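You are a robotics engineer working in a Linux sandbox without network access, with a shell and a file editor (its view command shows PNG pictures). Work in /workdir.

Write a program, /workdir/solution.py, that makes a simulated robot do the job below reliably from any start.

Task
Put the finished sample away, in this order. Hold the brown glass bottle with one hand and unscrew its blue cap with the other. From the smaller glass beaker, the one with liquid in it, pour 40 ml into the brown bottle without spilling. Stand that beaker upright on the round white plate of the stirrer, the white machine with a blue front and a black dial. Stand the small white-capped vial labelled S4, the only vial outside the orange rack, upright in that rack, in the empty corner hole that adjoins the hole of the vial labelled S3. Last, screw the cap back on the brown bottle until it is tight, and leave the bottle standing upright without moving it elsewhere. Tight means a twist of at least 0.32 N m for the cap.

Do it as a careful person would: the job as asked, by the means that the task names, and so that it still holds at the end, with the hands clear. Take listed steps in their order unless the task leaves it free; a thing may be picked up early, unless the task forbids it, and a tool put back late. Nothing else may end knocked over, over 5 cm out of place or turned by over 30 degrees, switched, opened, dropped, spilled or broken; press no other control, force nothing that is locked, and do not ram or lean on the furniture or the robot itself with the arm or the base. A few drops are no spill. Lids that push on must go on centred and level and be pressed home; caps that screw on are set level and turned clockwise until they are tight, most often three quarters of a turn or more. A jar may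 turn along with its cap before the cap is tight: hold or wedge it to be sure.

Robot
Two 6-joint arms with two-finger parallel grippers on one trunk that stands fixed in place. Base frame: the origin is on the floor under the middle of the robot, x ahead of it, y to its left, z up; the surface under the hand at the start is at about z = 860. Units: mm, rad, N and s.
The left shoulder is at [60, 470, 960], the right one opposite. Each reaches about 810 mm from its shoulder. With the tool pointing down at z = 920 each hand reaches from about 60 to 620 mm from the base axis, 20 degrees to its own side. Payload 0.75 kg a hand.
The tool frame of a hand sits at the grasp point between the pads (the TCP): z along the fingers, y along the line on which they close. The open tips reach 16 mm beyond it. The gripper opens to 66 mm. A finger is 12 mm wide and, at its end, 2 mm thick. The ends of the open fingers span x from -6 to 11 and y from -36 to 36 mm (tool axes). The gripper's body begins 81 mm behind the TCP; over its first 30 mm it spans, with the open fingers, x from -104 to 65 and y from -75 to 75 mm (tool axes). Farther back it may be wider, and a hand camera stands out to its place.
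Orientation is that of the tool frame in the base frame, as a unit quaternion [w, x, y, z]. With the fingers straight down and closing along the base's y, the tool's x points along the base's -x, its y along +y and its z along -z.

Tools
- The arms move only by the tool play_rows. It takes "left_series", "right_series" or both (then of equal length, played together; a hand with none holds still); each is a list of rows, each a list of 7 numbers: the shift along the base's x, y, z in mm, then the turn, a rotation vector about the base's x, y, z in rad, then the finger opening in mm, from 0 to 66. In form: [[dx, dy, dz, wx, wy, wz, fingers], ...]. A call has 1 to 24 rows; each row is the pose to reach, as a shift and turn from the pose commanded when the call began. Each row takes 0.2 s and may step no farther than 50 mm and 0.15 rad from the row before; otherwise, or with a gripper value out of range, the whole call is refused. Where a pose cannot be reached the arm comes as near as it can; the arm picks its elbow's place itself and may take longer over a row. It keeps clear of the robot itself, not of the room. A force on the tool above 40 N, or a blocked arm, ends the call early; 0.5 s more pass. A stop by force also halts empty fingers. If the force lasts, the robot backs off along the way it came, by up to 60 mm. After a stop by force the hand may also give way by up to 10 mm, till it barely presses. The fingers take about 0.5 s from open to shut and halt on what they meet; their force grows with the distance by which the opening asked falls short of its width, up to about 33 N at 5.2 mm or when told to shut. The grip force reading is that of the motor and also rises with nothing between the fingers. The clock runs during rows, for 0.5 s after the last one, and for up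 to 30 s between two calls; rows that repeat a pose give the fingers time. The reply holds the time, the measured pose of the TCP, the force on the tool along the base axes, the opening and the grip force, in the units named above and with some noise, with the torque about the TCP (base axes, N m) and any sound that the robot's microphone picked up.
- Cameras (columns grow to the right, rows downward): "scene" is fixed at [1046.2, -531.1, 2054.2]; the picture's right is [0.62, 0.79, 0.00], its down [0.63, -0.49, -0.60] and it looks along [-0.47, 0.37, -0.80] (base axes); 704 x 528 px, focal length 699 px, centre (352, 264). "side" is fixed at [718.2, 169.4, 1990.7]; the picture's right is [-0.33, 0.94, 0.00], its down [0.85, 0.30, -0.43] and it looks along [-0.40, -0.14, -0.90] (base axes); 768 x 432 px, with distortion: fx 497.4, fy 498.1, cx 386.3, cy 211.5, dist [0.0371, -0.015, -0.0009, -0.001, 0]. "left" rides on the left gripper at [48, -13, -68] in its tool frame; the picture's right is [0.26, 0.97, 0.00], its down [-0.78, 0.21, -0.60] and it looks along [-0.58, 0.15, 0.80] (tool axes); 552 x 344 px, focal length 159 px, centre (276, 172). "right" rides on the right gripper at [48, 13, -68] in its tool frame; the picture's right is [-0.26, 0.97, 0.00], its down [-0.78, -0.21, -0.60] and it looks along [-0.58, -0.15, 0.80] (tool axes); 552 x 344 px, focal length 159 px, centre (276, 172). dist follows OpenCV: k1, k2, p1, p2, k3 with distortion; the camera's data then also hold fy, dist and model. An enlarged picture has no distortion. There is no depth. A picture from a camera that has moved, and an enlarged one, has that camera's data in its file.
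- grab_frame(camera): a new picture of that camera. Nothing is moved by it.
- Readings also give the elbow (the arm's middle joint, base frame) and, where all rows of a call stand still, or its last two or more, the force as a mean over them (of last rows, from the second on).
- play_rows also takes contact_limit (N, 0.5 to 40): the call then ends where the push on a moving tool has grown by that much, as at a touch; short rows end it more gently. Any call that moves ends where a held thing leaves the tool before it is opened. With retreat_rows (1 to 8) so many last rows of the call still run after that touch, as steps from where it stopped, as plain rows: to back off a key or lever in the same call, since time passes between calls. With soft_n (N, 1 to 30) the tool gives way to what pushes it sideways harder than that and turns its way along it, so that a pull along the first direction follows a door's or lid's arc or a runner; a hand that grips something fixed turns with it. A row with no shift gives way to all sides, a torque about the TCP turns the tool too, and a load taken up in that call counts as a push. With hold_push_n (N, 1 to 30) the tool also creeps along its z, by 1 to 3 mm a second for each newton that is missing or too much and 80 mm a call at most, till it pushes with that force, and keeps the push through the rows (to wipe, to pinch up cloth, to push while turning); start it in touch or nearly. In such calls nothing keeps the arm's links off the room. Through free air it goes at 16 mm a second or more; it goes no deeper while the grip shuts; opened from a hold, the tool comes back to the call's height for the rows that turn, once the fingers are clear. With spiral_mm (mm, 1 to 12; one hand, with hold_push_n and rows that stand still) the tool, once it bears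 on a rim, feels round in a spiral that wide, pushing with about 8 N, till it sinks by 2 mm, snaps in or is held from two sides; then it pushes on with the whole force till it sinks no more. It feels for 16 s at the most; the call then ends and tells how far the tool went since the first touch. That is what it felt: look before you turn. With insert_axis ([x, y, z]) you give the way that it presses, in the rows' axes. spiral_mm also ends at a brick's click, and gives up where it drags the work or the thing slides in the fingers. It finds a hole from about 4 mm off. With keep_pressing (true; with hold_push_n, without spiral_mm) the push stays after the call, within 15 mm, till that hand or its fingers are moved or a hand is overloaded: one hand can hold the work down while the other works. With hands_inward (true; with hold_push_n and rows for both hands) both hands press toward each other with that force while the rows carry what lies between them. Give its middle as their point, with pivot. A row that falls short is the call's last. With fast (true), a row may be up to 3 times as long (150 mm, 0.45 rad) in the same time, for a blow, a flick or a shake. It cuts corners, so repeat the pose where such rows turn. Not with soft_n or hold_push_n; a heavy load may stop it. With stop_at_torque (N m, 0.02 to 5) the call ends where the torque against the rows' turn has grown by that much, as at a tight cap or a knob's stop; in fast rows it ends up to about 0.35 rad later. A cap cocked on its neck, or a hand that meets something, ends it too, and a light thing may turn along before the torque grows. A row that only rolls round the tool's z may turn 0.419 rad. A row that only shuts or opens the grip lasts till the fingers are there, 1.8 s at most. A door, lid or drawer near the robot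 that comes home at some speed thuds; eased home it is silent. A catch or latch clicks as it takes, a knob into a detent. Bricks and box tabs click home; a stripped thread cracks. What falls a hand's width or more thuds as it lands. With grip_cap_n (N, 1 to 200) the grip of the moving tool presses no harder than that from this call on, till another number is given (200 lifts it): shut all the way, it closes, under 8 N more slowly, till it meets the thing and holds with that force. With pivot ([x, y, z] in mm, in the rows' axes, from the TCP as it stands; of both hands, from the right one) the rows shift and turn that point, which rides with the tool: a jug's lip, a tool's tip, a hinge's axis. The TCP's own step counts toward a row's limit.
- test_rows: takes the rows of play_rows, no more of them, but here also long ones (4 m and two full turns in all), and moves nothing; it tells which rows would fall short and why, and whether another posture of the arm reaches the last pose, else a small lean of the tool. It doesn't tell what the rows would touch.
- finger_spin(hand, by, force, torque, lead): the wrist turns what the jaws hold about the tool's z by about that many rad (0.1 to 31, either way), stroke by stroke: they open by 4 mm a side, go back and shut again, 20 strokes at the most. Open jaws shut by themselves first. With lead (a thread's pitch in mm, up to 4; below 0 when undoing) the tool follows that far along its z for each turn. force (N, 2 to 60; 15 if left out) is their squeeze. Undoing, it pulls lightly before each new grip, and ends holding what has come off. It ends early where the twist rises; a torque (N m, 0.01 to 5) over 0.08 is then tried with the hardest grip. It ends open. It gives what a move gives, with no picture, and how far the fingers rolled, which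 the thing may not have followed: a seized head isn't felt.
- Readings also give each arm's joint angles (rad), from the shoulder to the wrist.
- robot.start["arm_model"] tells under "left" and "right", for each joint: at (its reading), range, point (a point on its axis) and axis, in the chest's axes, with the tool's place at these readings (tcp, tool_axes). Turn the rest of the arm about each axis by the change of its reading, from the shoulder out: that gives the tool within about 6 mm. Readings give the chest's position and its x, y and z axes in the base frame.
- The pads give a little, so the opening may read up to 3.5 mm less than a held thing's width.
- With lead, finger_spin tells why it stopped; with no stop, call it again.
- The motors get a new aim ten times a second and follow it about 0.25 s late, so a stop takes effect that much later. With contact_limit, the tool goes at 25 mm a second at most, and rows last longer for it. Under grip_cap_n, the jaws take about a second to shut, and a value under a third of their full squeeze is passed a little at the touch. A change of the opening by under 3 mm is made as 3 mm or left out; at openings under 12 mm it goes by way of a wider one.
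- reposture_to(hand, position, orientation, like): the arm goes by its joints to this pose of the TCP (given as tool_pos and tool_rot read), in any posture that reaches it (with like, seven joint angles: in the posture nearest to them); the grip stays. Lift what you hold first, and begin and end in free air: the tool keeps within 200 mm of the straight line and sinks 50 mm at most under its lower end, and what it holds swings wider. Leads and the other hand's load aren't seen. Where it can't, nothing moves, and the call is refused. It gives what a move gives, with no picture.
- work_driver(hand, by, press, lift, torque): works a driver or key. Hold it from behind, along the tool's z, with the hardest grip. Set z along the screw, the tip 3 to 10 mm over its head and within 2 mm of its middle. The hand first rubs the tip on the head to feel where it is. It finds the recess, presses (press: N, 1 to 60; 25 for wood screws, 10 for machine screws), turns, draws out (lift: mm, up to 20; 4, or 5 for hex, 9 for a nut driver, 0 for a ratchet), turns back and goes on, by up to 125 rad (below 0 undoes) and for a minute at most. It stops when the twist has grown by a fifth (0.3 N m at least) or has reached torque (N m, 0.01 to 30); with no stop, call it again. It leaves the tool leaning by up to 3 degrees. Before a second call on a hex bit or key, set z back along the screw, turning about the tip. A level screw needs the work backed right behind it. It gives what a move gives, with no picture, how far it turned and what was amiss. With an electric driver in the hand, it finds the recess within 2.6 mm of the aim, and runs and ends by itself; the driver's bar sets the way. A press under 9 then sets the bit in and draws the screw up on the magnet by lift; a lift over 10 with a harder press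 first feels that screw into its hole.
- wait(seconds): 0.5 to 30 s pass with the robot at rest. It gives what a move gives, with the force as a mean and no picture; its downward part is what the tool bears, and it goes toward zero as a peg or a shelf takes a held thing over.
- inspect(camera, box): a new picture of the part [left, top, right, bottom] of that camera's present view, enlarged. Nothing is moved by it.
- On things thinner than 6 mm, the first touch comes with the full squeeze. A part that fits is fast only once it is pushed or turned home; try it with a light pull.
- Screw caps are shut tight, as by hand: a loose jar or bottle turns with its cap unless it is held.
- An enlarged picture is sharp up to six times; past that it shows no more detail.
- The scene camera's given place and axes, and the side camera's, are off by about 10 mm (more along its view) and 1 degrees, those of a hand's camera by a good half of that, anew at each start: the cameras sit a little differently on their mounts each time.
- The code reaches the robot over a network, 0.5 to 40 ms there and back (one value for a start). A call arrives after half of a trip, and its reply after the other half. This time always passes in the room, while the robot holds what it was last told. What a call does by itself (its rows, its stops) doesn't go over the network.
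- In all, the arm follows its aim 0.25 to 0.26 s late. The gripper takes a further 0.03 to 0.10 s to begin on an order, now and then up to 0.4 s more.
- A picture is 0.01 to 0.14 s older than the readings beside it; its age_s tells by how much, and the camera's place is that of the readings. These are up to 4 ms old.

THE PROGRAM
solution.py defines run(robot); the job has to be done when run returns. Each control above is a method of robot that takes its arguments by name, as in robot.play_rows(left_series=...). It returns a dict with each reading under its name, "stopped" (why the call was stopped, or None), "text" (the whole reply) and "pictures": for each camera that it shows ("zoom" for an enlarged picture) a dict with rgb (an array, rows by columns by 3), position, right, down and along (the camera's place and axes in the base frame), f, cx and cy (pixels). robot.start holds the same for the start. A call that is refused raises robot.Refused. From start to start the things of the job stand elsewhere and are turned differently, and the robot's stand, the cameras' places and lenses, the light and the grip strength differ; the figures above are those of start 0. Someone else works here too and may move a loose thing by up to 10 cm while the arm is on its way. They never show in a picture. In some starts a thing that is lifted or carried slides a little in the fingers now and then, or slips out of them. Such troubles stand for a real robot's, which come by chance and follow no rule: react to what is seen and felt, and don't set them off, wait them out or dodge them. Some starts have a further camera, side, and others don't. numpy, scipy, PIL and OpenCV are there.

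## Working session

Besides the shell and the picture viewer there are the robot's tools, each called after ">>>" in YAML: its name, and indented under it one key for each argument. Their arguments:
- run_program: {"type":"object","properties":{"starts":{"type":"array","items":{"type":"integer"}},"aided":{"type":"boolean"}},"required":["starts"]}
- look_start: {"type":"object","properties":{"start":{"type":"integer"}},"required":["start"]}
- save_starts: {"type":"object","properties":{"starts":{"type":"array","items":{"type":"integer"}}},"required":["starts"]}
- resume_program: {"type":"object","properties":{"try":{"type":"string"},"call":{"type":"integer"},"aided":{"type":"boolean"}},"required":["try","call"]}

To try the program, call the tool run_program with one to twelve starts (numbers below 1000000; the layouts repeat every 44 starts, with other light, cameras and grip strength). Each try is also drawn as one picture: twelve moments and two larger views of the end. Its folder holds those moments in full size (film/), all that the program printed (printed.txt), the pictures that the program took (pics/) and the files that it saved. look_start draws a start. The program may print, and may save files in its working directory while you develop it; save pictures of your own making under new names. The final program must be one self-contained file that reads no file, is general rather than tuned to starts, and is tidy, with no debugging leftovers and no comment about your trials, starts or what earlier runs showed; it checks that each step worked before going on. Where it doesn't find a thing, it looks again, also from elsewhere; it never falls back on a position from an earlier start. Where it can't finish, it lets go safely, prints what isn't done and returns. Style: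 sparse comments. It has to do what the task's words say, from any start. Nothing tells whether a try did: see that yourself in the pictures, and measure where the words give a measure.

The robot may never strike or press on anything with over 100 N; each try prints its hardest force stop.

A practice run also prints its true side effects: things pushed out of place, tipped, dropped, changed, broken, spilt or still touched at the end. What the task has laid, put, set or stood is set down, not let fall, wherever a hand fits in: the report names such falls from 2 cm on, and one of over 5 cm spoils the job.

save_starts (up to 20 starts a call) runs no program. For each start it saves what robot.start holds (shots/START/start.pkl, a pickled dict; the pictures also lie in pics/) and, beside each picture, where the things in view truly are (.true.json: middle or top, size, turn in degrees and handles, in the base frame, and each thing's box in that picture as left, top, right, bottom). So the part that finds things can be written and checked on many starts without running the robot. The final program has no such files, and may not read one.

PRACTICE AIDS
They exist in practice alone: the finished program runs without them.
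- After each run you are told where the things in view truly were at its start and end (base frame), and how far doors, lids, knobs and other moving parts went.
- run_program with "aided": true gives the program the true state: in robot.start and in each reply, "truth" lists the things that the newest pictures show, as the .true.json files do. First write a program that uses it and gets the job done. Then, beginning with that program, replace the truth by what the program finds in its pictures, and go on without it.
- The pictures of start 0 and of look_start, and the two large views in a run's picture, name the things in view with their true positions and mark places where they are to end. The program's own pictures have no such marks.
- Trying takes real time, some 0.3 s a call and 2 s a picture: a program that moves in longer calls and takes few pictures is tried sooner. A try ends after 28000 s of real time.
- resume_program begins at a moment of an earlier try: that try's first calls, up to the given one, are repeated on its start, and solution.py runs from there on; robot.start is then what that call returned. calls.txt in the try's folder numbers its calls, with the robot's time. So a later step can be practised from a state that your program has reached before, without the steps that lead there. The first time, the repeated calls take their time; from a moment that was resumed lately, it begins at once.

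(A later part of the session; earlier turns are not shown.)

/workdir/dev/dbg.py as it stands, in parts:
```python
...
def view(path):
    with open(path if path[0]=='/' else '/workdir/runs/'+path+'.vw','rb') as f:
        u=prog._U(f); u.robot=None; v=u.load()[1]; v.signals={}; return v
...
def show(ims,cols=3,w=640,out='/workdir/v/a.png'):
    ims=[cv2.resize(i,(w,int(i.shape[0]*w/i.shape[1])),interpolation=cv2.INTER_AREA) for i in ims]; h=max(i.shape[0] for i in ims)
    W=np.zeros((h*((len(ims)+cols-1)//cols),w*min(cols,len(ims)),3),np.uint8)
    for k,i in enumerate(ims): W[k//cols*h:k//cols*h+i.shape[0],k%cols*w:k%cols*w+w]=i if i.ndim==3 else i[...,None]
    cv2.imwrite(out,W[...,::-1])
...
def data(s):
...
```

```bash
cd /workdir; cat exp/d1.py; cat dev/harness.py; cat dev/dbg.py; cat dev/an6.py
```

```text
STOPS=[(340, 330, 270, 0.0, 1.95, 0.0), (330, 190, 250, 0.2, 1.65, 1.3), (380, 150, 250, -0.2, 1.5, -1.4),
       (400, 60, 250, 0.0, 0.6, -2.6), (420, 0, 250, 0.3, 0.2, -1.9), (400, 100, 240, 0.0, 1.1, 0.0),
       (420, 20, 250, -0.3, 0.4, 1.9), (400,-100,250,0.15,0.7,2.9), (470,80,240,0.15,0.85,2.9), (380, 250, 250, 0.2, 0.9, 2.6), (330,420,230,0.1,1.1,2.8)]
def run(robot):
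    r=Log(robot); L,Rt=Arm(r,'left'),Arm(r,'right'); b=Bench(r,(L,Rt)); D={}
    for a in (L,Rt): a.swing(b.parking(a),speed=220)
    D['parked']=(L.q.copy(),Rt.q.copy())
    b.draw(); D['overview']=b.overview; D['cal']=[]
    for arm in (Rt,L):
        side = 1 if arm.side == 'left' else -1; ok=[]
        for x, y, height, heading, pitch, roll in STOPS:
            p = at((x, side * y), height)
            q = arm.solve(facing(bearing(p - arm.base) + side * heading, pitch, side * roll), p)
            if q is None: ok.append('x'); continue
            arm.swing(q, speed=220, rest=1); v=arm.look(); D['cal'].append((arm.side,v))
            good=b.register(arm,v,55 if sum(s[0] is arm for s in b.sightings)<3 else 25)
            if good: b.adjust()
            ok.append(len(b.sightings[-1][2]) if good else '-')
        print(arm.side,*ok); arm.swing(b.parking(arm),speed=220)
    r.grab_frame(camera='scene'); T=D['truth']=dict(r.truth); D['start']={k:v for k,v in r.start.items() if k!='pictures'}
    D['pics']={k:v for k,v in r.start['pictures'].items()}
    save(r,'cal',(b,L,Rt))
    B=at(T['lab bottle']['centre'],0); K=at(T['small beaker']['centre'],0); P=T['stirrer plate'].get('top',T['stirrer plate'].get('centre'))
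    H=at((P[0]-117,P[1]+254),0); V=at((P[0]-300,P[1]+220),0); D['B'],D['K'],D['H'],D['V'],D['P']=B,K,H,V,at(P,0)
    D['ks']=b.zoom(at(K,35),55); D['k']=[]
    for h in (bearing(K-Rt.base)-.1,bearing(K-Rt.base)-.7):
        R=facing(h,.95); p=at(K,115)-55*level(h); Rt.swing(Rt.solve(R,p+[0,0,110])); Rt.line(R,p,rest=1); D['k'].append(Rt.look(at(K,35),55)); Rt.line(R,p+[0,0,110])
    for pitch in np.radians([90,80,70,60,50]):
        R=facing(bearing(B-Rt.base),pitch); q=Rt.solve(R,at(B,200))
        if q is not None: Rt.swing(q,rest=1); D['br']=Rt.look(at(B,120),55); break
    Rt.swing(b.parking(Rt),speed=220)
    R=facing(bearing(B-L.base),0); p=at(B,135)-80*R[:,2]; L.swing(L.solve(R,p+[0,0,100])); L.line(R,p,rest=1); D['bl']=L.look(at(B,90),80); L.line(R,p+[0,0,110])
    R=facing(bearing(H-L.base)+.2,.8,np.pi); L.swing(L.solve(R,at(H,200)-40*R[:,2]),rest=1); D['rack']=L.look(at(H+[-20,40,0],30),90)
    R=facing(bearing(V-L.base)+.5,.8,np.pi); L.swing(L.solve(R,at(V,200))); L.line(R,at(V,110),rest=1); D['vial']=L.look(at(V,60),45); D['label']=L.look(at(H+[-42,42,0],35),70)
    L.line(R,at(V,250))
    save(r,'data',(b,L,Rt,D))


import pickle, os, time, sys
np.set_printoptions(precision=1,suppress=True,linewidth=200)
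class Log:
    def __init__(s,robot):
        s.r=robot; s.start=robot.start; s.Refused=robot.Refused; s.n=0; s.last=robot.start; s.truth={}
        s.add('start',{},robot.start)
    def add(s,n,kw,o):
        o2=dict(o); o2['pictures']={c:{k:v for k,v in p.items() if k!='rgb'} for c,p in o.get('pictures',{}).items()}
        for t in o.get('truth',[]): s.truth[t['name']]=t
        with open('log.pkl','ab') as f: pickle.dump(dict(call=n,kw=kw,out=o2,n=s.n),f)
    def __getattr__(s,n):
        if n.startswith('__'): raise AttributeError(n)
        def f(**kw):
            o=getattr(s.r,n)(**kw); s.n+=1; s.add(n,kw,o)
            if 'left_tool_pos' in o: s.last=o
            return o
        return f
class _P(pickle.Pickler):
    def persistent_id(s,o):
        if isinstance(o,Log): return 'robot'
        if isinstance(o,type) and o.__name__ in globals() and globals()[o.__name__] is o and o.__module__==__name__: return 'cls:'+o.__name__
class _U(pickle.Unpickler):
    def persistent_load(s,i): return s.robot if i=='robot' else globals()[i[4:]]
def save(r,name,obj):
    with open(name+'.st','wb') as f: _P(f).dump((r.n,obj))
    print('saved',name,'at call',r.n)
def restore(r,path):
    with open('/workdir/runs/'+path+'.st' if path[0]!='/' else path,'rb') as f:
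        u=_U(f); u.robot=r; n,obj=u.load()
    if r is not None: r.n=n
    return obj
def keep(name,view):
    with open(name+'.vw','wb') as f: _P(f).dump((0,view))
def shot(name,view): cv2.imwrite(name+'.png',view.rgb[...,::-1]); keep(name,view)
def tr(r,*names):
    r.grab_frame(camera='scene')
    return ' '.join('%s %s y%d t%d'%(n[:6],[int(x) for x in r.truth[n]['centre']],r.truth[n]['yaw'],r.truth[n]['tilt']) for n in names)
def ft(a): return np.r_[a.reply[a.side+'_ft_force']],'T%+.2f'%a.reply[a.side+'_ft_torque'][2]
def extra(o): return [l for l in o['text'].split('\n') if not l.startswith(('left_','right_','chest','t:')) and 'joints allow' not in l]
import sys; sys.path.insert(0,'/workdir/dev')
from prog import *
import prog, glob
def view(path):
    with open(path if path[0]=='/' else '/workdir/runs/'+path+'.vw','rb') as f:
        u=prog._U(f); u.robot=None; v=u.load()[1]; v.signals={}; return v
def logs(run):
    out=[]
    with open('/workdir/runs/'+run+'/log.pkl','rb') as f:
        while True:
            try: out.append(pickle.load(f))
            except EOFError: return out
def circ(c,r,n=90):
    a=np.linspace(0,2*np.pi,n); return np.array(c)+r*np.c_[np.cos(a),np.sin(a),0*a]
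def overlay(v,curves,scale=1,col=(255,0,0)):
    im=cv2.resize(v.rgb,None,fx=scale,fy=scale,interpolation=cv2.INTER_CUBIC).copy()
    for c in curves:
        for p in v.project(c)*scale-.5: 
            if abs(p).max()<5000: cv2.circle(im,(int(p[0]*16),int(p[1]*16)),10,col,-1,cv2.LINE_AA,4)
    return im
def show(ims,cols=3,w=640,out='/workdir/v/a.png'):
    ims=[cv2.resize(i,(w,int(i.shape[0]*w/i.shape[1])),interpolation=cv2.INTER_AREA) for i in ims]; h=max(i.shape[0] for i in ims)
    W=np.zeros((h*((len(ims)+cols-1)//cols),w*min(cols,len(ims)),3),np.uint8)
    for k,i in enumerate(ims): W[k//cols*h:k//cols*h+i.shape[0],k%cols*w:k%cols*w+w]=i if i.ndim==3 else i[...,None]
    cv2.imwrite(out,W[...,::-1])
DS=[2,3,5,11,13,14,16,19,25,31,35]
def data(s):
    b,L,R,D=restore(None,'020_start%d/data'%s); A={'left':L,'right':R}
    def fresh(v): v.signals={}; return v
    D['views']=[fresh(v.placed(*A[a].eye(v.q))) for a,v in D['cal']]+[fresh(b.overview)]
    for k in ('ks','br','bl','rack','vial','label'):
        if k in D: fresh(D[k])
    for v in D['k']: fresh(v)
    return b,L,R,D
from dbg import *
for s in DS:
    b,L,R,D=data(s); t=time.time(); V=D['views']; pl=Plane((270,-520),(850,320)); o=[]
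    for name,key,circ_ in (('bottle','B',[(23,142,blueness,25)]),('body','B',[(35,88,darkness,30),(35,2,darkness,30)]),('beaker','K',[(26,70,darkness,6,True)]),('vial','V',[(14.7,60,brightness,8)]),('plate','P',[(70,70,brightness,6)])):
        f=pl.search(V,circ_,4); d=[apart(p,D[key]) for p,_ in f]; k=int(np.argmin(d))
        other=max(sc for (p,sc),dd in zip(f,d) if dd>20 and not (name=='vial' and apart(p,D['H']+[-20,42,0])<80)) if name!='vial' else [round(x[1],2) for x in f]
        o.append('%s #%d %s %.2f/%s'%(name,k,(f[k][0]-D[key])[:2].round().astype(int),f[k][1],np.round(other,2) if name!='vial' else ''))
    print(s,*o,'%.0fs'%(time.time()-t),sep=' | ',flush=True)
```

View /workdir/start0/pics/000_scene.png

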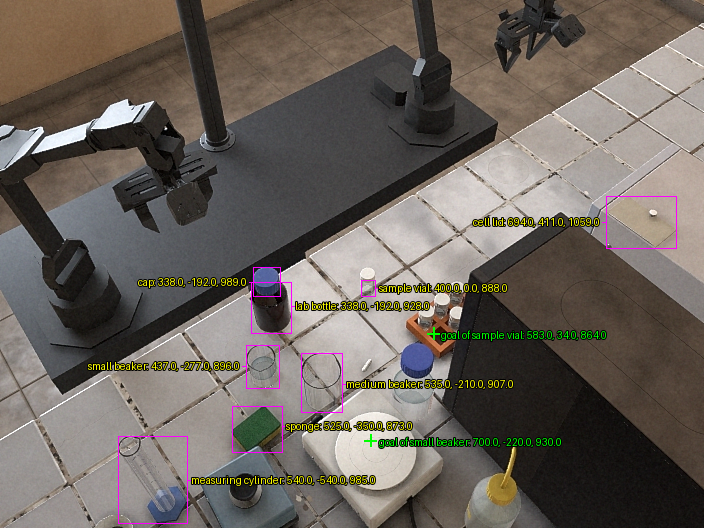

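```bash
cd /workdir/dev; cat > t1.py <<'E'
from dbg import *
b,L,R,D=data(14)
show([D['ks'].rgb,D['k'][0].rgb,D['k'][1].rgb,D['br'].rgb,D['bl'].rgb,D['rack'].rgb,D['vial'].rgb,D['label'].rgb,D['overview'].rgb],cols=3,w=600)
print({k:(v.get('centre'),v.get('size'),v.get('yaw')) for k,v in D['truth'].items()})
print(D['truth']['small beaker'])
E
python3 t1.py
```

```text
{'lab bottle': ([358.0, 28.0, 928.0], [70.0, 70.0, 136.0], -110.0), 'small beaker': ([430.0, -183.0, 896.0], [56.0, 53.0, 71.0], -81.0), 'stirrer plate': (None, [92.0, 92.0], -90.0), 'sample vial': ([400.0, 100.0, 888.0], [28.0, 28.0, 57.0], -90.0), 'vial rack back third hole': (None, [32.0, 32.0], -87.0), 'measuring cylinder': ([540.0, -440.0, 985.0], [66.0, 57.0, 250.0], -90.0), 'jar lid': ([535.0, -620.0, 929.0], [51.0, 51.0, 15.0], -100.0), 'weighing dish': ([538.0, -535.0, 871.0], [68.0, 65.0, 22.0], -90.0), 'fluorescence detector zero key': ([601.0, 641.0, 992.0], None, None), 'salt jar': ([535.0, -620.0, 896.0], [60.0, 60.0, 73.0], -100.0), 'glass syringe': ([537.0, 374.0, 865.0], [135.0, 18.0, 9.0], 86.0), 'fluorescence detector read key': ([601.0, 641.0, 961.0], None, None), 'bottle cap': ([560.0, -735.0, 983.0], [53.0, 53.0, 25.0], -80.0), 'cell lid': ([694.0, 511.0, 1059.0], None, None), 'mixer cup': ([630.0, -330.0, 951.0], None, None), 'syringe plunger': ([531.0, 296.0, 865.0], None, None), 'sponge': ([525.0, -250.0, 873.0], None, None), 'buffer bottle': ([560.0, -735.0, 926.0], [66.0, 66.0, 132.0], -80.0), 'fluorescence detector ok key': ([600.0, 669.0, 953.0], None, None), 'vortex mixer': ([630.0, -330.0, 899.0], [116.0, 128.0, 78.0], -95.0), 'medium beaker': ([535.0, -110.0, 907.0], [75.0, 71.0, 95.0], -70.0), 'stirrer dial': ([586.0, -159.0, 894.0], None, None), 'cap': ([358.0, 28.0, 989.0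], [47.0, 47.0, 26.0], -110.0), 'vial cap': ([537.0, 216.0, 918.0], [30.0, 30.0, 12.0], -100.0), 'stir bar': ([538.0, -11.0, 864.0], [30.0, 8.0, 8.0], -70.0), 'pure water bottle': ([650.0, 5.0, 946.0], [78.0, 78.0, 172.0], -90.0), 'spare eject button': ([686.0, 80.0, 1216.0], None, None), 'magnetic stirrer': ([690.0, -120.0, 895.0], [160.0, 190.0, 70.0], -88.0), 'spare disc tray': ([772.0, 140.0, 1227.0], None, None), 'sealed reference cell': ([604.0, 337.0, 891.0], [13.0, 13.0, 54.0], -94.0), 'vial rack': ([560.0, 175.0, 873.0], [136.0, 94.0, 26.0], -87.0), 'cell rack': ([605.0, 350.0, 869.0], [114.0, 36.0, 18.0], -94.0)}
{'name': 'small beaker', 'centre': [430.0, -183.0, 896.0], 'size': [56.0, 53.0, 71.0], 'yaw': -81.0, 'tilt': 0, 'foot_top_z': [860.0, 931.0]}
```

View /workdir/v/a.png

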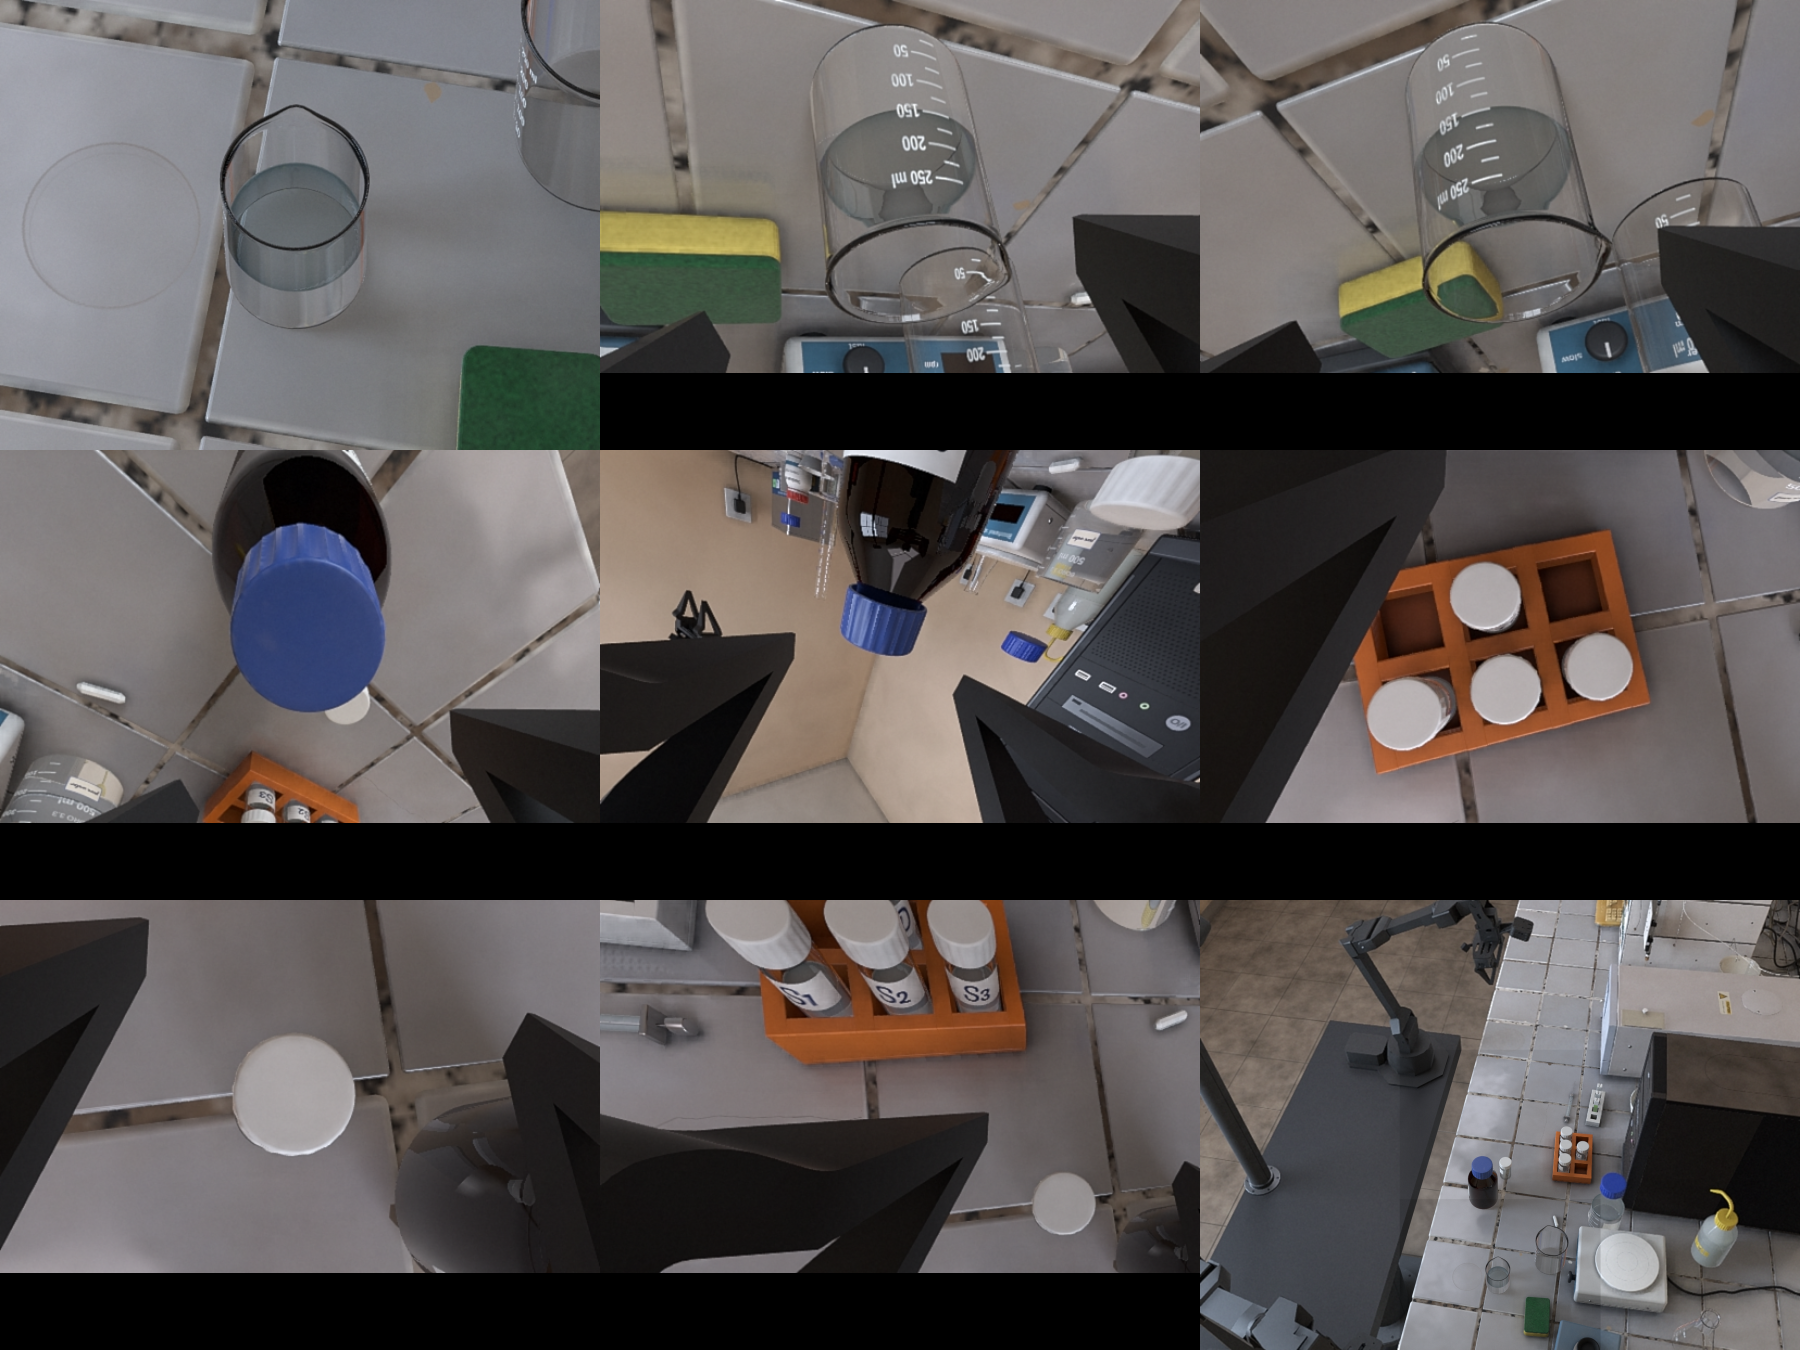

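```bash
cd /workdir; cat tools/tab2.py; python3 tools/tab2.py | head -50
```

```text
import json,glob,pickle,numpy as np
out={}
for s in range(44):
    T={}
    for f in glob.glob(f'/workdir/shots/{s}/**/*.true.json',recursive=True):
        d=json.load(open(f))
        for t in (d if isinstance(d,list) else d.get('things',d)):
            T.setdefault(t['name'],{})[tuple(np.round(t.get('centre',t.get('top',[0,0,0]))))]=t
    out[s]=T
    st=pickle.load(open(f'/workdir/shots/{s}/start.pkl','rb'))
    g=lambda n:[list(map(int,k[:2])) for k in T.get(n,{})]
    P=g('stirrer plate'); B=g('lab bottle'); K=g('small beaker'); H=g('vial rack back third hole')
    print(s,'P',P[0] if P else None,'dR',int(np.hypot(P[0][0]-60,P[0][1]+470)) if P else None,'B',B[0] if B else None,'K',K[0] if K else None,'H',H[0] if H else None,'cam',np.round(st['pictures']['scene']['position']).astype(int).tolist(),int(st['pictures']['scene']['f']),int(st['chest position'][2]))
pickle.dump(out,open('/workdir/dev/layouts.pkl','wb'))
0 P [700, -220] dR 687 B [338, -192] K [437, -277] H [583, 34] cam [1046, -531, 2054] 699 960
1 P [700, -120] dR 729 B [392, -81] K [436, -212] H [583, 134] cam [666, -389, 1796] 580 960
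2 P [700, -220] dR 687 B [403, -85] K [438, -301] H [583, 34] cam [232, 574, 1835] 725 960
3 P [650, -220] dR 640 B [377, -133] K [330, -295] H [533, 34] cam [-6, -924, 1746] 725 960
4 P [700, -120] dR 729 B [412, -63] K [386, -207] H [583, 134] cam [459, -725, 1690] 655 960
5 P [650, -270] dR 622 B [329, -216] K [371, -355] H [533, -16] cam [-284, -394, 1567] 669 960
6 P [700, -220] dR 687 B [439, -91] K [441, -309] H [583, 34] cam [295, 617, 1796] 725 960
7 P [650, -270] dR 622 B [352, -205] K [368, -353] H [533, -16] cam [634, -617, 1716] 566 960
8 P [700, -170] dR 706 B [344, -157] K [407, -262] H [583, 84] cam [713, -587, 1646] 619 960
9 P [700, -120] dR 729 B [362, -53] K [412, -175] H [583, 134] cam [799, -365, 1764] 510 959
10 P [700, -170] dR 706 B [316, -110] K [415, -247] H [583, 84] cam [1112, -457, 2016] 687 960
11 P [700, -120] dR 729 B [425, -2] K [435, -213] H [583, 134] cam [196, -606, 1766] 724 959
12 P [700, -120] dR 729 B [349, -109] K [377, -206] H [583, 134] cam [1067, -398, 1631] 545 960
13 P [700, -120] dR 729 B [439, 2] K [418, -193] H [583, 134] cam [1174, -382, 1588] 609 960
14 P [700, -120] dR 729 B [358, 28] K [430, -183] H [583, 134] cam [533, -742, 2137] 725 960
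15 P [700, -120] dR 729 B [361, -63] K [419, -216] H None cam [466, 635, 1821] 725 959
16 P [700, -120] dR 729 B [376, -5] K [378, -202] H [583, 134] cam [-104, -579, 1585] 721 959
17 P [700, -270] dR 670 B [346, -135] K [371, -326] H [583, -16] cam [492, -528, 1858] 511 960
18 P [700, -120] dR 729 B [424, 16] K [365, -187] H [583, 134] cam [365, -744, 1969] 725 960
19 P [700, -120] dR 729 B [332, -63] K [394, -194] H [583, 134] cam [80, 618, 1783] 592 959
20 P [700, -220] dR 687 B [397, -78] K [399, -312] H [583, 34] cam [868, -585, 2102] 660 960
21 P [700, -220] dR 687 B [439, -117] K [444, -301] H [583, 34] cam [749, -438, 1798] 469 960
22 P [650, -220] dR 640 B [350, -111] K [328, -305] H [533, 34] cam [214, -704, 1556] 607 960
23 P [650, -220] dR 640 B [311, -98] K [339, -278] H [533, 34] cam [806, -407, 1780] 490 960
24 P [700, -120] dR 729 B [365, -113] K [418, -211] H [583, 134] cam [578, -526, 1708] 708 959
25 P [650, -220] dR 640 B [313, -176] K [393, -296] H [533, 34] cam [-376, -361, 2033] 725 960
26 P [700, -220] dR 687 B [399, -188] K [426, -277] H [583, 34] cam [499, -697, 2111] 725 960
27 P [700, -120] dR 729 B [353, -22] K [419, -181] H [583, 134] cam [576, -731, 1645] 689 960
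28 P [650, -220] dR 640 B [319, -211] K [350, -299] H [533, 34] cam [812, -433, 1754] 501 960
29 P [700, -220] dR 687 B [429, -120] K [412, -286] H [583, 34] cam [294, 628, 1803] 725 960
30 P [700, -220] dR 687 B [413, -125] K [382, -310] H [583, 34] cam [1210, -729, 1727] 725 959
31 P [700, -220] dR 687 B [471, -73] K [437, -286] H [583, 34] cam [328, -561, 1720] 571 960
32 P [700, -170] dR 706 B [409, -59] K [377, -263] H [583, 84] cam [467, -582, 1832] 725 960
33 P [700, -120] dR 729 B [367, -64] K [418, -192] H [583, 134] cam [571, -752, 1626] 725 959
34 P [700, -120] dR 729 B [393, -78] K [416, -184] H [583, 134] cam [868, -209, 1813] 495 959
35 P [650, -270] dR 622 B [369, -206] K [320, -325] H [533, -16] cam [600, -552, 1788] 672 960
36 P [650, -220] dR 640 B [342, -143] K [313, -295] H [533, 34] cam [925, -452, 1645] 502 960
37 P [700, -220] dR 687 B [348, -92] K [436, -285] H [583, 34] cam [289, 651, 1828] 725 959
38 P [700, -170] dR 706 B [388, -103] K [435, -264] H [583, 84] cam [593, -584, 1683] 556 960
39 P [700, -120] dR 729 B [394, -67] K [380, -207] H [583, 134] cam [1056, -494, 1603] 575 959
40 P [700, -120] dR 729 B [393, -50] K [373, -190] H [583, 134] cam [769, -372, 1768] 502 960
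41 P [700, -220] dR 687 B [372, -98] K [406, -291] H [583, 34] cam [880, -366, 1789] 483 960
42 P [700, -120] dR 729 B [352, -61] K [422, -186] H [583, 134] cam [837, -408, 1706] 508 959
43 P [750, -220] dR 733 B [413, -87] K [429, -295] H [633, 34] cam [663, -490, 1822] 575 959
```

```bash
cd /workdir; for f in e4 e5 e6 e7 e8; do echo "## $f"; cat exp/$f.py; done
```

```text
## e4
def run(robot):
    r=Log(robot); b,L,Rt,B=restore(r,'010_start12/loose')
    B=B+[-1,-1,0]
    R=facing(bearing(B-Rt.base),np.pi/2,2.8)
    Rt.line(R,at(B,139),speed=30); Rt.settle(R,at(B,139))
    Rt.fingers(0,rest=5); print(Rt.width,tr(r,'cap','lab bottle'))
    print(Rt.line(R,at(B,185),speed=40),tr(r,'cap','lab bottle'),Rt.pose()[1]-at(B,0))
    shot('n0',b.zoom(at(B,135),45)); shot('n1',L.look(at(B,135),40)); shot('n2',Rt.look(at(B,160),40))
    R=facing(bearing(B-Rt.base),np.pi/2,0.0)
    Rt.swing(Rt.solve(R,at(B,185))); Rt.settle(R,at(B,170))
    save(r,'above',(b,L,Rt,B))
    for h in(160,150,142,136,132):
        s=Rt.line(R,at(B,h),speed=25); print(h,s,Rt.pose()[1]-at(B,0),*ft(Rt),tr(r,'cap','lab bottle'))
    for stroke in range(3):
        for k in range(5):
            q=Rt.q.copy()
            s=Rt.follow([q+[0,0,0,0,0,.14*(i+1)] for i in range(4)],stop_at_torque=0.45)
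            print(stroke,'%.2f'%Rt.q[5],s,Rt.pose()[1]-at(B,0),*ft(Rt),tr(r,'cap','lab bottle'),extra(Rt.reply))
            if s: return
        Rt.fingers(60,rest=3)
        q=Rt.q.copy(); q[5]=0; Rt.swing(q); Rt.settle(R,at(B,137)); Rt.fingers(0,rest=5)
## e5
def run(robot):
    r=Log(robot); b,L,Rt,B=restore(r,'011_start12/above')
    C=np.array([400,-340.]); R=facing(bearing(at(C,0)-Rt.base),np.pi/2)
    Rt.line(Rt.pose()[0],at(B,200)); Rt.swing(Rt.solve(R,at(C,200))); Rt.line(R,at(C,40)); Rt.line(R,at(C,18),speed=25); print(Rt.pose()[1],*ft(Rt))
    Rt.fingers(66,rest=3); Rt.line(R,at(C,200)); print(tr(r,'cap','lab bottle'))
    L.fingers(66,rest=3); R,p=L.pose(); L.line(R,p-90*R[:,2]+[0,0,60])
    RIM=[(loop(ring(26.2,70)),darkness,8,1.5)]
    v=b.zoom(at((375,-198),35),50); K,_,s=fit([v],RIM,at((375,-198),0),reaches=(8,4,2,1)); print(K,s); shot('k0',v)
    R=facing(np.radians(15),np.radians(35)); P=at(K,38)
    Rt.swing(Rt.solve(R,P-70*R[:,2]+[0,0,100])); Rt.line(R,P-70*R[:,2]); Rt.settle(R,P-70*R[:,2]); shot('k1',Rt.look(P,50))
    Rt.line(R,P,speed=50); Rt.settle(R,P); Rt.fingers(0,rest=5); print(Rt.width,Rt.pose()[1]-P,tr(r,'small beaker'))
    Rg,pg=Rt.pose(); shot('k2',Rt.look())
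    Rt.line(R,at(K,150),speed=60); print(tr(r,'small beaker'),Rt.pose()[1],r.truth['small beaker'])
    save(r,'held',(b,L,Rt,B,K,Rg,pg))
    pour(r,b,L,Rt,B,K,Rg,pg,np.radians(-79),np.radians(-40),29)
def pour(r,b,L,Rt,B,K,Rg,pg,side,d,lipr,angles=(45,50,54,58,62,66,70,74)):
    lip=at(K,70)+lipr*level(side)
    def tool(th,back=5,up=0):
        M=turn(th*np.cross(UP,level(d)))@rot_z(d-side)
        P=at(B,136+7+min(25,12.5/np.tan(max(th,.1)))+up)-back*level(d)
        return M@Rg,P+M@(pg-lip)
    Rt.line(*tool(0,50,10),speed=60); Rt.line(*tool(.6,15,10),speed=60)
    R=facing(bearing(B-L.base),.6); P=at(B,150)-120*R[:,2]+[0,0,10]; L.line(R,P)
    for a in angles:
        T=tool(np.radians(a)); Rt.line(*T,speed=30,rest=4)
        if a<50: Rt.settle(*T)
        v=b.zoom(at(B,150),70); shot('p%d'%a,v); shot('q%d'%a,L.look(at(B,150),60))
        print(a,Rt.pose()[1]-T[1],turn_of(Rt.pose()[0]@T[0].T)*57.3,tr(r,'small beaker'),extra(Rt.reply))
    Rt.line(*tool(.6,15,10),speed=60); Rt.line(*tool(0,50,10),speed=60); shot('p0',b.zoom(Rt.pose()[1],50))
## e6
def run(robot):
    r=Log(robot); b,L,Rt,B,K,Rg,pg=restore(r,'012_start12/held')
    Rt.line(Rt.pose()[0],at(K,200),speed=80)
    pour(r,b,L,Rt,B,K,Rg,pg,np.radians(15),np.radians(51),26.2)
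def pour(r,b,L,Rt,B,K,Rg,pg,side,d,lipr,angles=(45,52,56,60,64,68,72,76)):
    lip=at(K,70)+lipr*level(side)
    def tool(th,back=5,up=0):
        M=turn(th*np.cross(UP,level(d)))@rot_z(d-side)
        P=at(B,136+7+min(25,12.5/np.tan(max(th,.1)))+up)-back*level(d)
        return M@Rg,P+M@(pg-lip)
    Rt.line(*tool(0,50,60),speed=60); Rt.line(*tool(.6,15,15),speed=60)
    R=facing(bearing(B-L.base),.5,np.pi*0.9); P=at(B,150)-130*R[:,2]; L.swing(L.solve(R,P))
    for a in angles:
        T=tool(np.radians(a)); Rt.line(*T,speed=30,rest=2)
        if a<50: Rt.settle(*T)
        v=b.zoom(at(B,150),70); shot('p%d'%a,v); shot('q%d'%a,L.look(at(B,150),60)); shot('r%d'%a,Rt.look())
        r.wait(seconds=3); shot('s%d'%a,b.zoom(at(B,150),70))
        print(a,Rt.pose()[1]-T[1],turn_of(Rt.pose()[0]@T[0].T)*57.3,tr(r,'small beaker','lab bottle'),extra(Rt.reply))
    Rt.line(*tool(.6,15,15),speed=60); Rt.line(*tool(0,50,60),speed=60); shot('p0',b.zoom(Rt.pose()[1],50)); shot('r0',Rt.look()); shot('q0',L.look(Rt.pose()[1],50))
    print(r.truth['lab bottle'],r.truth['small beaker'])
    save(r,'poured',(b,L,Rt,B,K,Rg,pg))
## e7
def run(robot):
    r=Log(robot); b,L,Rt,B,K,Rg,pg=restore(r,'013_start12/poured')
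    print(L.limits.round(2).tolist())
    off=np.array([-3,7,0.])
    L.swing(L.solve(facing(-.6,.9),at((330,250),250)))
    PL=at((700,-120),70)+off
    shot('plate_s',b.zoom(PL,90)); shot('rack_s',b.zoom(at((562,175),30),80)); shot('vial_s',b.zoom(at((400,100),30),50))
    h=bearing(PL-Rt.base); M=rot_z(h-np.radians(15))
    def tool(foot): return M@Rg,foot+M@(pg-at(K,0))
    Rt.line(*tool(at((400,-220),150)),speed=80)
    Rt.line(*tool(PL+[0,0,80]-60*level(h)),speed=80); shot('plate_r',Rt.look())
    Rt.line(*tool(PL+[0,0,20]),speed=50); Rt.settle(*tool(PL+[0,0,20])); shot('plate_r2',Rt.look())
    for z in (10,6,3,0,-3,-6):
        Rt.line(*tool(PL+[0,0,z]),speed=15); print(z,Rt.pose()[1]-tool(PL)[1],*ft(Rt),tr(r,'small beaker'),r.truth['small beaker']['foot_top_z'])
    Rt.line(*Rt.pose(),speed=15); Rt.fingers(66,rest=3); R,p=Rt.pose(); Rt.line(R,p-60*R[:,2]+[0,0,20],speed=60); shot('plate_r3',Rt.look()); Rt.line(R,p-150*R[:,2]+[0,0,60])
    print(tr(r,'small beaker'))
    Rt.swing(Rt.solve(facing(.3,1.2),at((330,-380),280)))
    save(r,'stood',(b,L,Rt,B))
    H=at((583,134),0)+off; V=at((400,100),0)+off
    for name,T in (('h',H),('v',V)):
        R=facing(bearing(T-L.base)+.25,np.radians(50),np.pi)
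        q=L.solve(R,at(T,170)-30*R[:,2]); print(name,q.round(2).tolist())
        L.swing(q); shot(name+'0',L.look()); shot(name+'1',L.look(at(T,40),80))
        L.line(R,at(T,100)); shot(name+'2',L.look()); shot(name+'3',L.look(at(T,40),50))
        L.line(R,at(T,170)-30*R[:,2])
    save(r,'overvial',(b,L,Rt,B))
## e8
def square(c,half,z,n=10):
    s=(np.arange(n)+.5)/n*2-1; o=np.ones(n)
    return np.c_[half*np.r_[s,o,-s,-o]+c[0],half*np.r_[-o,s,o,-s]+c[1],np.full(4*n,float(z))]
def run(robot):
    r=Log(robot); b,L,Rt,B=restore(r,'014_start12/overvial')
    VIAL=[(loop(ring(14.7,60)),brightness,8,0)]
    V=at((397,107),0); H=at((580.5,141.3),0)
    hv=bearing(V-L.base)+.25; hh=bearing(H-L.base)+.2
    R=facing(hv,np.radians(50),np.pi)
    L.fingers(50); L.line(R,at(V,100)); v=L.look(at(V,60),40); V,_,s=fit([v],VIAL,V); print('V',V,s)
    P=at(V,60)-5*level(hv)
    L.line(R,P+[0,0,15],speed=50); L.line(R,P,speed=30); print(L.settle(R,P),L.pose()[1]-P)
    v=L.look(at(V,60),30); shot('v4',v); print(fit([v],VIAL,V,spread=(5,5,5,1e-5,1e-5,1e-5))[0::2])
    L.fingers(0,rest=4); Rg,pg=L.pose(); print(L.width,pg-P)
    v=L.look(at(V,60),30); shot('v5',v); V2,_,s=fit([v],VIAL,V); print(V2,s); shot('v6',b.zoom(at(V,50),50))
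    L.line(Rg,pg+[0,0,90],speed=60)
    M=rot_z(hh-hv)
    def tool(foot): return M@Rg,foot+M@(pg-V2)
    L.line(*tool(at(H,90))); L.line(*tool(at(H,40)),speed=40); print(L.settle(*tool(at(H,36))),L.pose()[1]-tool(at(H,36))[1])
    shot('h4',L.look(at(H,60),70)); shot('h5',b.zoom(at(H,60),60))
    def vial():
        r.grab_frame(camera='left'); o=r.last if 0 else None
        return ''
    for z in (28,20,12,6,3,0):
        L.line(*tool(at(H,z)),speed=15); o=r.grab_frame(camera='left')
        print(z,L.pose()[1]-tool(at(H,0))[1],*ft(L),[(t['centre'],t['tilt']) for t in o['truth'] if t['name']=='sample vial' and apart(t['centre'],(583,134))<15])
    shot('h6',b.zoom(at(H,60),60)); shot('h7',L.look(at(H,60),70))
    L.line(*L.pose()); L.fingers(38,rest=3); R,p=L.pose(); L.line(R,p+[0,0,40],speed=40); L.line(R,p+[0,0,130]-60*level(hh)); shot('h8',L.look(at(H,60),70))
    # cap
    R=facing(bearing(B-L.base),0); P=at(B,104)-4*R[:,2]
    L.swing(L.solve(facing(bearing(B-L.base),.3),P-120*R[:,2]+[0,0,110]),grip=66); L.line(R,P-70*R[:,2]); L.settle(R,P-70*R[:,2]); shot('b0',L.look(at(B,110),60))
    L.line(R,P,speed=40); L.settle(R,P,across=1.2); L.fingers(0,rest=4); print(L.width,L.pose()[1]-P)
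    C=at((395,-340),0); R=facing(bearing(C-Rt.base),np.pi/2)
    Rt.swing(Rt.solve(R,at(C,150))); Rt.line(R,at(C,70)); v=Rt.look(at(C,13),50); shot('c0',v); C,_,s=fit([v],CAP,C); print('C',C,s)
    Rt.line(R,at(C,24),speed=40); Rt.settle(R,at(C,24)); Rt.fingers(0,rest=4); Rg,pg=Rt.pose(); print(Rt.width,pg-C)
    Rt.line(R,at(C,200)); R=facing(bearing(B-Rt.base),np.pi/2); Rt.line(R,at(B,200)); Rt.line(R,at(B,170),speed=40); Rt.settle(R,at(B,170)); shot('c1',Rt.look(at(B,140),50)); shot('c2',L.look(at(B,140),50))
    save(r,'capover',(b,L,Rt,B))
```

```bash
cd /workdir; for f in e3 e10 e11 e12; do echo "## $f"; cat exp/$f.py; done; cat runs/019_start12/printed.txt | cut -c1-220 | head -50
```

```text
## e3
def run(robot):
    r=Log(robot); b,L,Rt,B=restore(r,'009_start12/near')
    R=facing(bearing(B-L.base),0.0); z=R[:,2]; P=at(B,103)-4*z
    L.line(R,P,speed=50); L.settle(R,P); L.fingers(0,rest=5)
    R=facing(bearing(B-Rt.base),np.pi/2,2.8)
    Rt.swing(Rt.solve(R,at(B,230))); Rt.line(R,at(B,180)); Rt.settle(R,at(B,180))
    v=Rt.look(at(B,130),45); B2=fit([v],CAP,B)[0]; print(B,B2); shot('r0',v); B=B2
    Rt.line(R,at(B,135),speed=50); print(Rt.settle(R,at(B,135))); shot('r1',Rt.look())
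    save(r,'oncap',(b,L,Rt,B))
    for stroke in range(3):
        Rt.fingers(0,rest=5); print('grip',Rt.width,Rt.pose()[1]-at(B,0),*ft(Rt),tr(r,'cap','lab bottle'))
        if stroke==0: shot('s0',b.zoom(at(B,150),160))
        for k in range(5):
            q=Rt.q.copy(); n=2 if stroke==0 and k<2 else 4
            s=Rt.follow([q+[0,0,0,0,0,-.15*(i+1)] for i in range(n)])
            print(stroke,'%.2f'%Rt.q[5],s,Rt.pose()[1]-at(B,0),*ft(Rt),'L',*ft(L),tr(r,'cap','lab bottle'),extra(Rt.reply))
        Rt.fingers(60,rest=3); print(tr(r,'cap'),fit([b.zoom(at(B,129),40)],CAP,B,spread=(.01,.01,10,1e-5,1e-5,1e-5))[::2])
        q=Rt.q.copy(); q[5]=2.8; Rt.swing(q); Rt.settle(R,at(B,135))
    save(r,'loose',(b,L,Rt,B))
## e10
def run(robot):
    r=Log(robot); b,L,Rt,B=restore(r,'015_start12/capover')
    hd=bearing(B-Rt.base)
    def cap(): 
        r.grab_frame(camera='scene'); t=r.truth['cap']; return int(t['foot_top_z'][0]),int(t['yaw']),t['tilt'],int(r.truth['lab bottle']['yaw'])
    def R(roll): return facing(hd,np.pi/2,roll)
    Rt.line(R(0),at(B,160),speed=15)
    Rt.read(r.play_rows(right_series=[[0,0,0,0,0,0,0]]*2,hold_push_n=5,spiral_mm=4)); Rt.lag=np.zeros(6)
    print(Rt.pose()[1]-at(B,0),*ft(Rt),cap(),extra(Rt.reply)); save(r,'seated',(b,L,Rt,B))
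    def spin(a,**kw):
        q=Rt.q.copy(); n=int(abs(a)/.1)+1; aims=[q+Rt.lag+[0,0,0,0,0,a*(k+1)/n] for k in range(n)]
        return Rt.play(aims,**kw)
    if Rt.pose()[1][2]>BENCH+150: return
    for stroke in range(4):
        while Rt.q[5]<2.7:
            s=spin(.6 if abs(Rt.reply['right_ft_torque'][2])<.15 else .15,stop_at_torque=.5); print('%.2f'%Rt.q[5],*(Rt.pose()[1]-at(B,0)).round(),int(ft(Rt)[0][2]),ft(Rt)[1],*cap(),(s or '')[:9])
            if abs(Rt.reply['right_ft_torque'][2])>.7: break
        if abs(Rt.reply['right_ft_torque'][2])>.7: break
        p=Rt.pose()[1]; Rt.line(*Rt.pose()); Rt.fingers(56,rest=2); Rt.line(R(Rt.q[5]),p+[0,0,1],speed=20); Rt.line(R(0),p+[0,0,1]); Rt.settle(R(0),p); Rt.fingers(0,rest=3); print('regrip',cap())
    spin(-.05); Rt.fingers(60,rest=2); print(cap(),extra(Rt.reply)); Rt.line(Rt.pose()[0],at(B,220))
    L.fingers(66,rest=3); Rr,p=L.pose(); L.line(Rr,p-90*Rr[:,2]); print(cap())
## e11
def run(robot):
    r=Log(robot); b,L,Rt,B=restore(r,'017_start12/seated')
    hd=bearing(B-Rt.base)
    def cap(): 
        r.grab_frame(camera='scene'); t=r.truth['cap']; return int(t['foot_top_z'][0]),int(t['yaw']),t['tilt'],int(r.truth['lab bottle']['yaw'])
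    def R(roll): return facing(hd,np.pi/2,roll)
    def spin(a,**kw):
        q=Rt.q.copy(); n=int(abs(a)/.1)+1; aims=[q+Rt.lag+[0,0,0,0,0,a*(k+1)/n] for k in range(n)]
        return Rt.play(aims,**kw)
    T=lambda: abs(Rt.reply['right_ft_torque'][2])
    p=Rt.pose()[1]; p[2]=BENCH+142; hit=False
    for stroke in range(6):
        Rt.fingers(56,rest=2); Rt.line(R(0),p); Rt.settle(R(0),p); Rt.fingers(0,rest=3); print('regrip',cap())
        while Rt.q[5]<2.6 and T()<.9:
            s=spin(min(.06 if hit else 3,2.7-Rt.q[5]),**({} if hit else dict(stop_at_torque=.3))); print('%.2f'%Rt.q[5],*(Rt.pose()[1]-at(B,0)).round(),int(ft(Rt)[0][2]),ft(Rt)[1],*cap(),(s or '')[:17],*([] if s else extra(Rt.reply)))
            hit=hit or bool(s)
        if T()>=.9: break
    spin(-.05); Rt.fingers(60,rest=2); print(cap(),extra(Rt.reply)); Rt.line(Rt.pose()[0],at(B,220))
    L.fingers(66,rest=3); Rr,p=L.pose(); L.line(Rr,p-90*Rr[:,2]); print(cap())
## e12
def run(robot):
    r=Log(robot); b,L,Rt,B=restore(r,'014_start12/overvial')
    H=at((580.5,141.3),0); R=facing(bearing(H-L.base)+.2,np.radians(50),np.pi)
    L.line(R,at(H,150))
    out=[]
    for j,step in ((2,.004),(1,.005),(4,.003)):
        q0=L.q.copy(); c=L.q+L.lag-L.sag(L.q); c0=c.copy(); seq=[]
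        for s in [1]*12+[-1]*14+[1]*8:
            c2=c.copy(); c2[j]+=s*step; Ra,pa=L.forward(c); Rb,pb=L.forward(c2); c=c2
            L.read(r.play_rows(left_series=[[*map(float,pb-pa),*map(float,turn_of(Rb@Ra.T)),66]]))
            seq.append(np.r_[(c-c0)[j],(L.q-q0)[[1,2,4]]]*1e3)
        print('joint',j); 
        for row in np.array(seq).T: print(' '.join('%d'%round(v) for v in row))
joint 2
4 8 12 16 20 24 28 32 36 40 44 48 44 40 36 32 28 24 20 16 12 8 4 0 -4 -8 -4 0 4 8 12 16 20 24
0 1 1 3 3 3 4 3 5 5 5 5 6 7 7 6 7 7 7 7 7 7 8 7 8 8 8 8 8 8 8 9 10 10
0 0 0 1 6 10 18 20 21 22 26 27 28 27 27 27 24 19 14 14 7 4 -5 -7 -11 -13 -13 -12 -11 -7 -6 -2 1 5
0 1 3 3 1 1 0 0 0 0 3 3 4 5 7 7 7 7 9 3 3 3 8 8 8 1 0 0 0 0 3 3 3 3
joint 1
5 10 15 20 25 30 35 40 45 50 55 60 55 50 45 40 35 30 25 20 15 10 5 0 -5 -10 -5 0 5 10 15 20 25 30
0 3 8 13 21 23 31 37 40 46 52 54 55 55 55 54 54 54 54 53 53 46 44 39 34 28 28 28 28 28 28 28 28 28
1 2 3 4 5 4 5 5 5 5 5 5 5 5 5 5 5 5 5 5 5 5 5 5 4 5 4 5 5 5 5 5 5 5
2 0 -2 -2 -2 -2 4 5 0 0 0 0 0 4 7 7 2 4 0 0 2 0 2 2 2 4 4 4 4 4 5 -2 -2 -2
joint 4
3 6 9 12 15 18 21 24 27 30 33 36 33 30 27 24 21 18 15 12 9 6 3 0 -3 -6 -3 0 3 6 9 12 15 18
0 0 0 0 1 1 1 1 1 1 2 2 3 3 3 3 3 3 5 5 5 5 5 5 5 5 6 6 6 6 6 6 6 6
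0 0 0 0 0 0 0 -1 -1 0 -1 -1 0 0 -1 -1 -1 -2 -5 -4 -3 -4 -5 -5 -5 -5 -6 -5 -5 -4 -3 -4 -4 -3
0 7 7 14 13 14 23 24 24 33 33 33 33 33 33 31 31 32 25 18 18 18 18 18 9 9 6 2 2 2 12 13 13 12
```

```bash
cd /workdir/dev; cat > t1.py <<'E'
from dbg import *
ims=[view('015_start12/'+n).rgb for n in ('c0','c1','c2','b0','v5','h4')]+[view('013_start12/'+n).rgb for n in ('p60','q60','r60')]
show(ims,cols=3,w=560)
E
python3 t1.py
```

```text
(no output)
```

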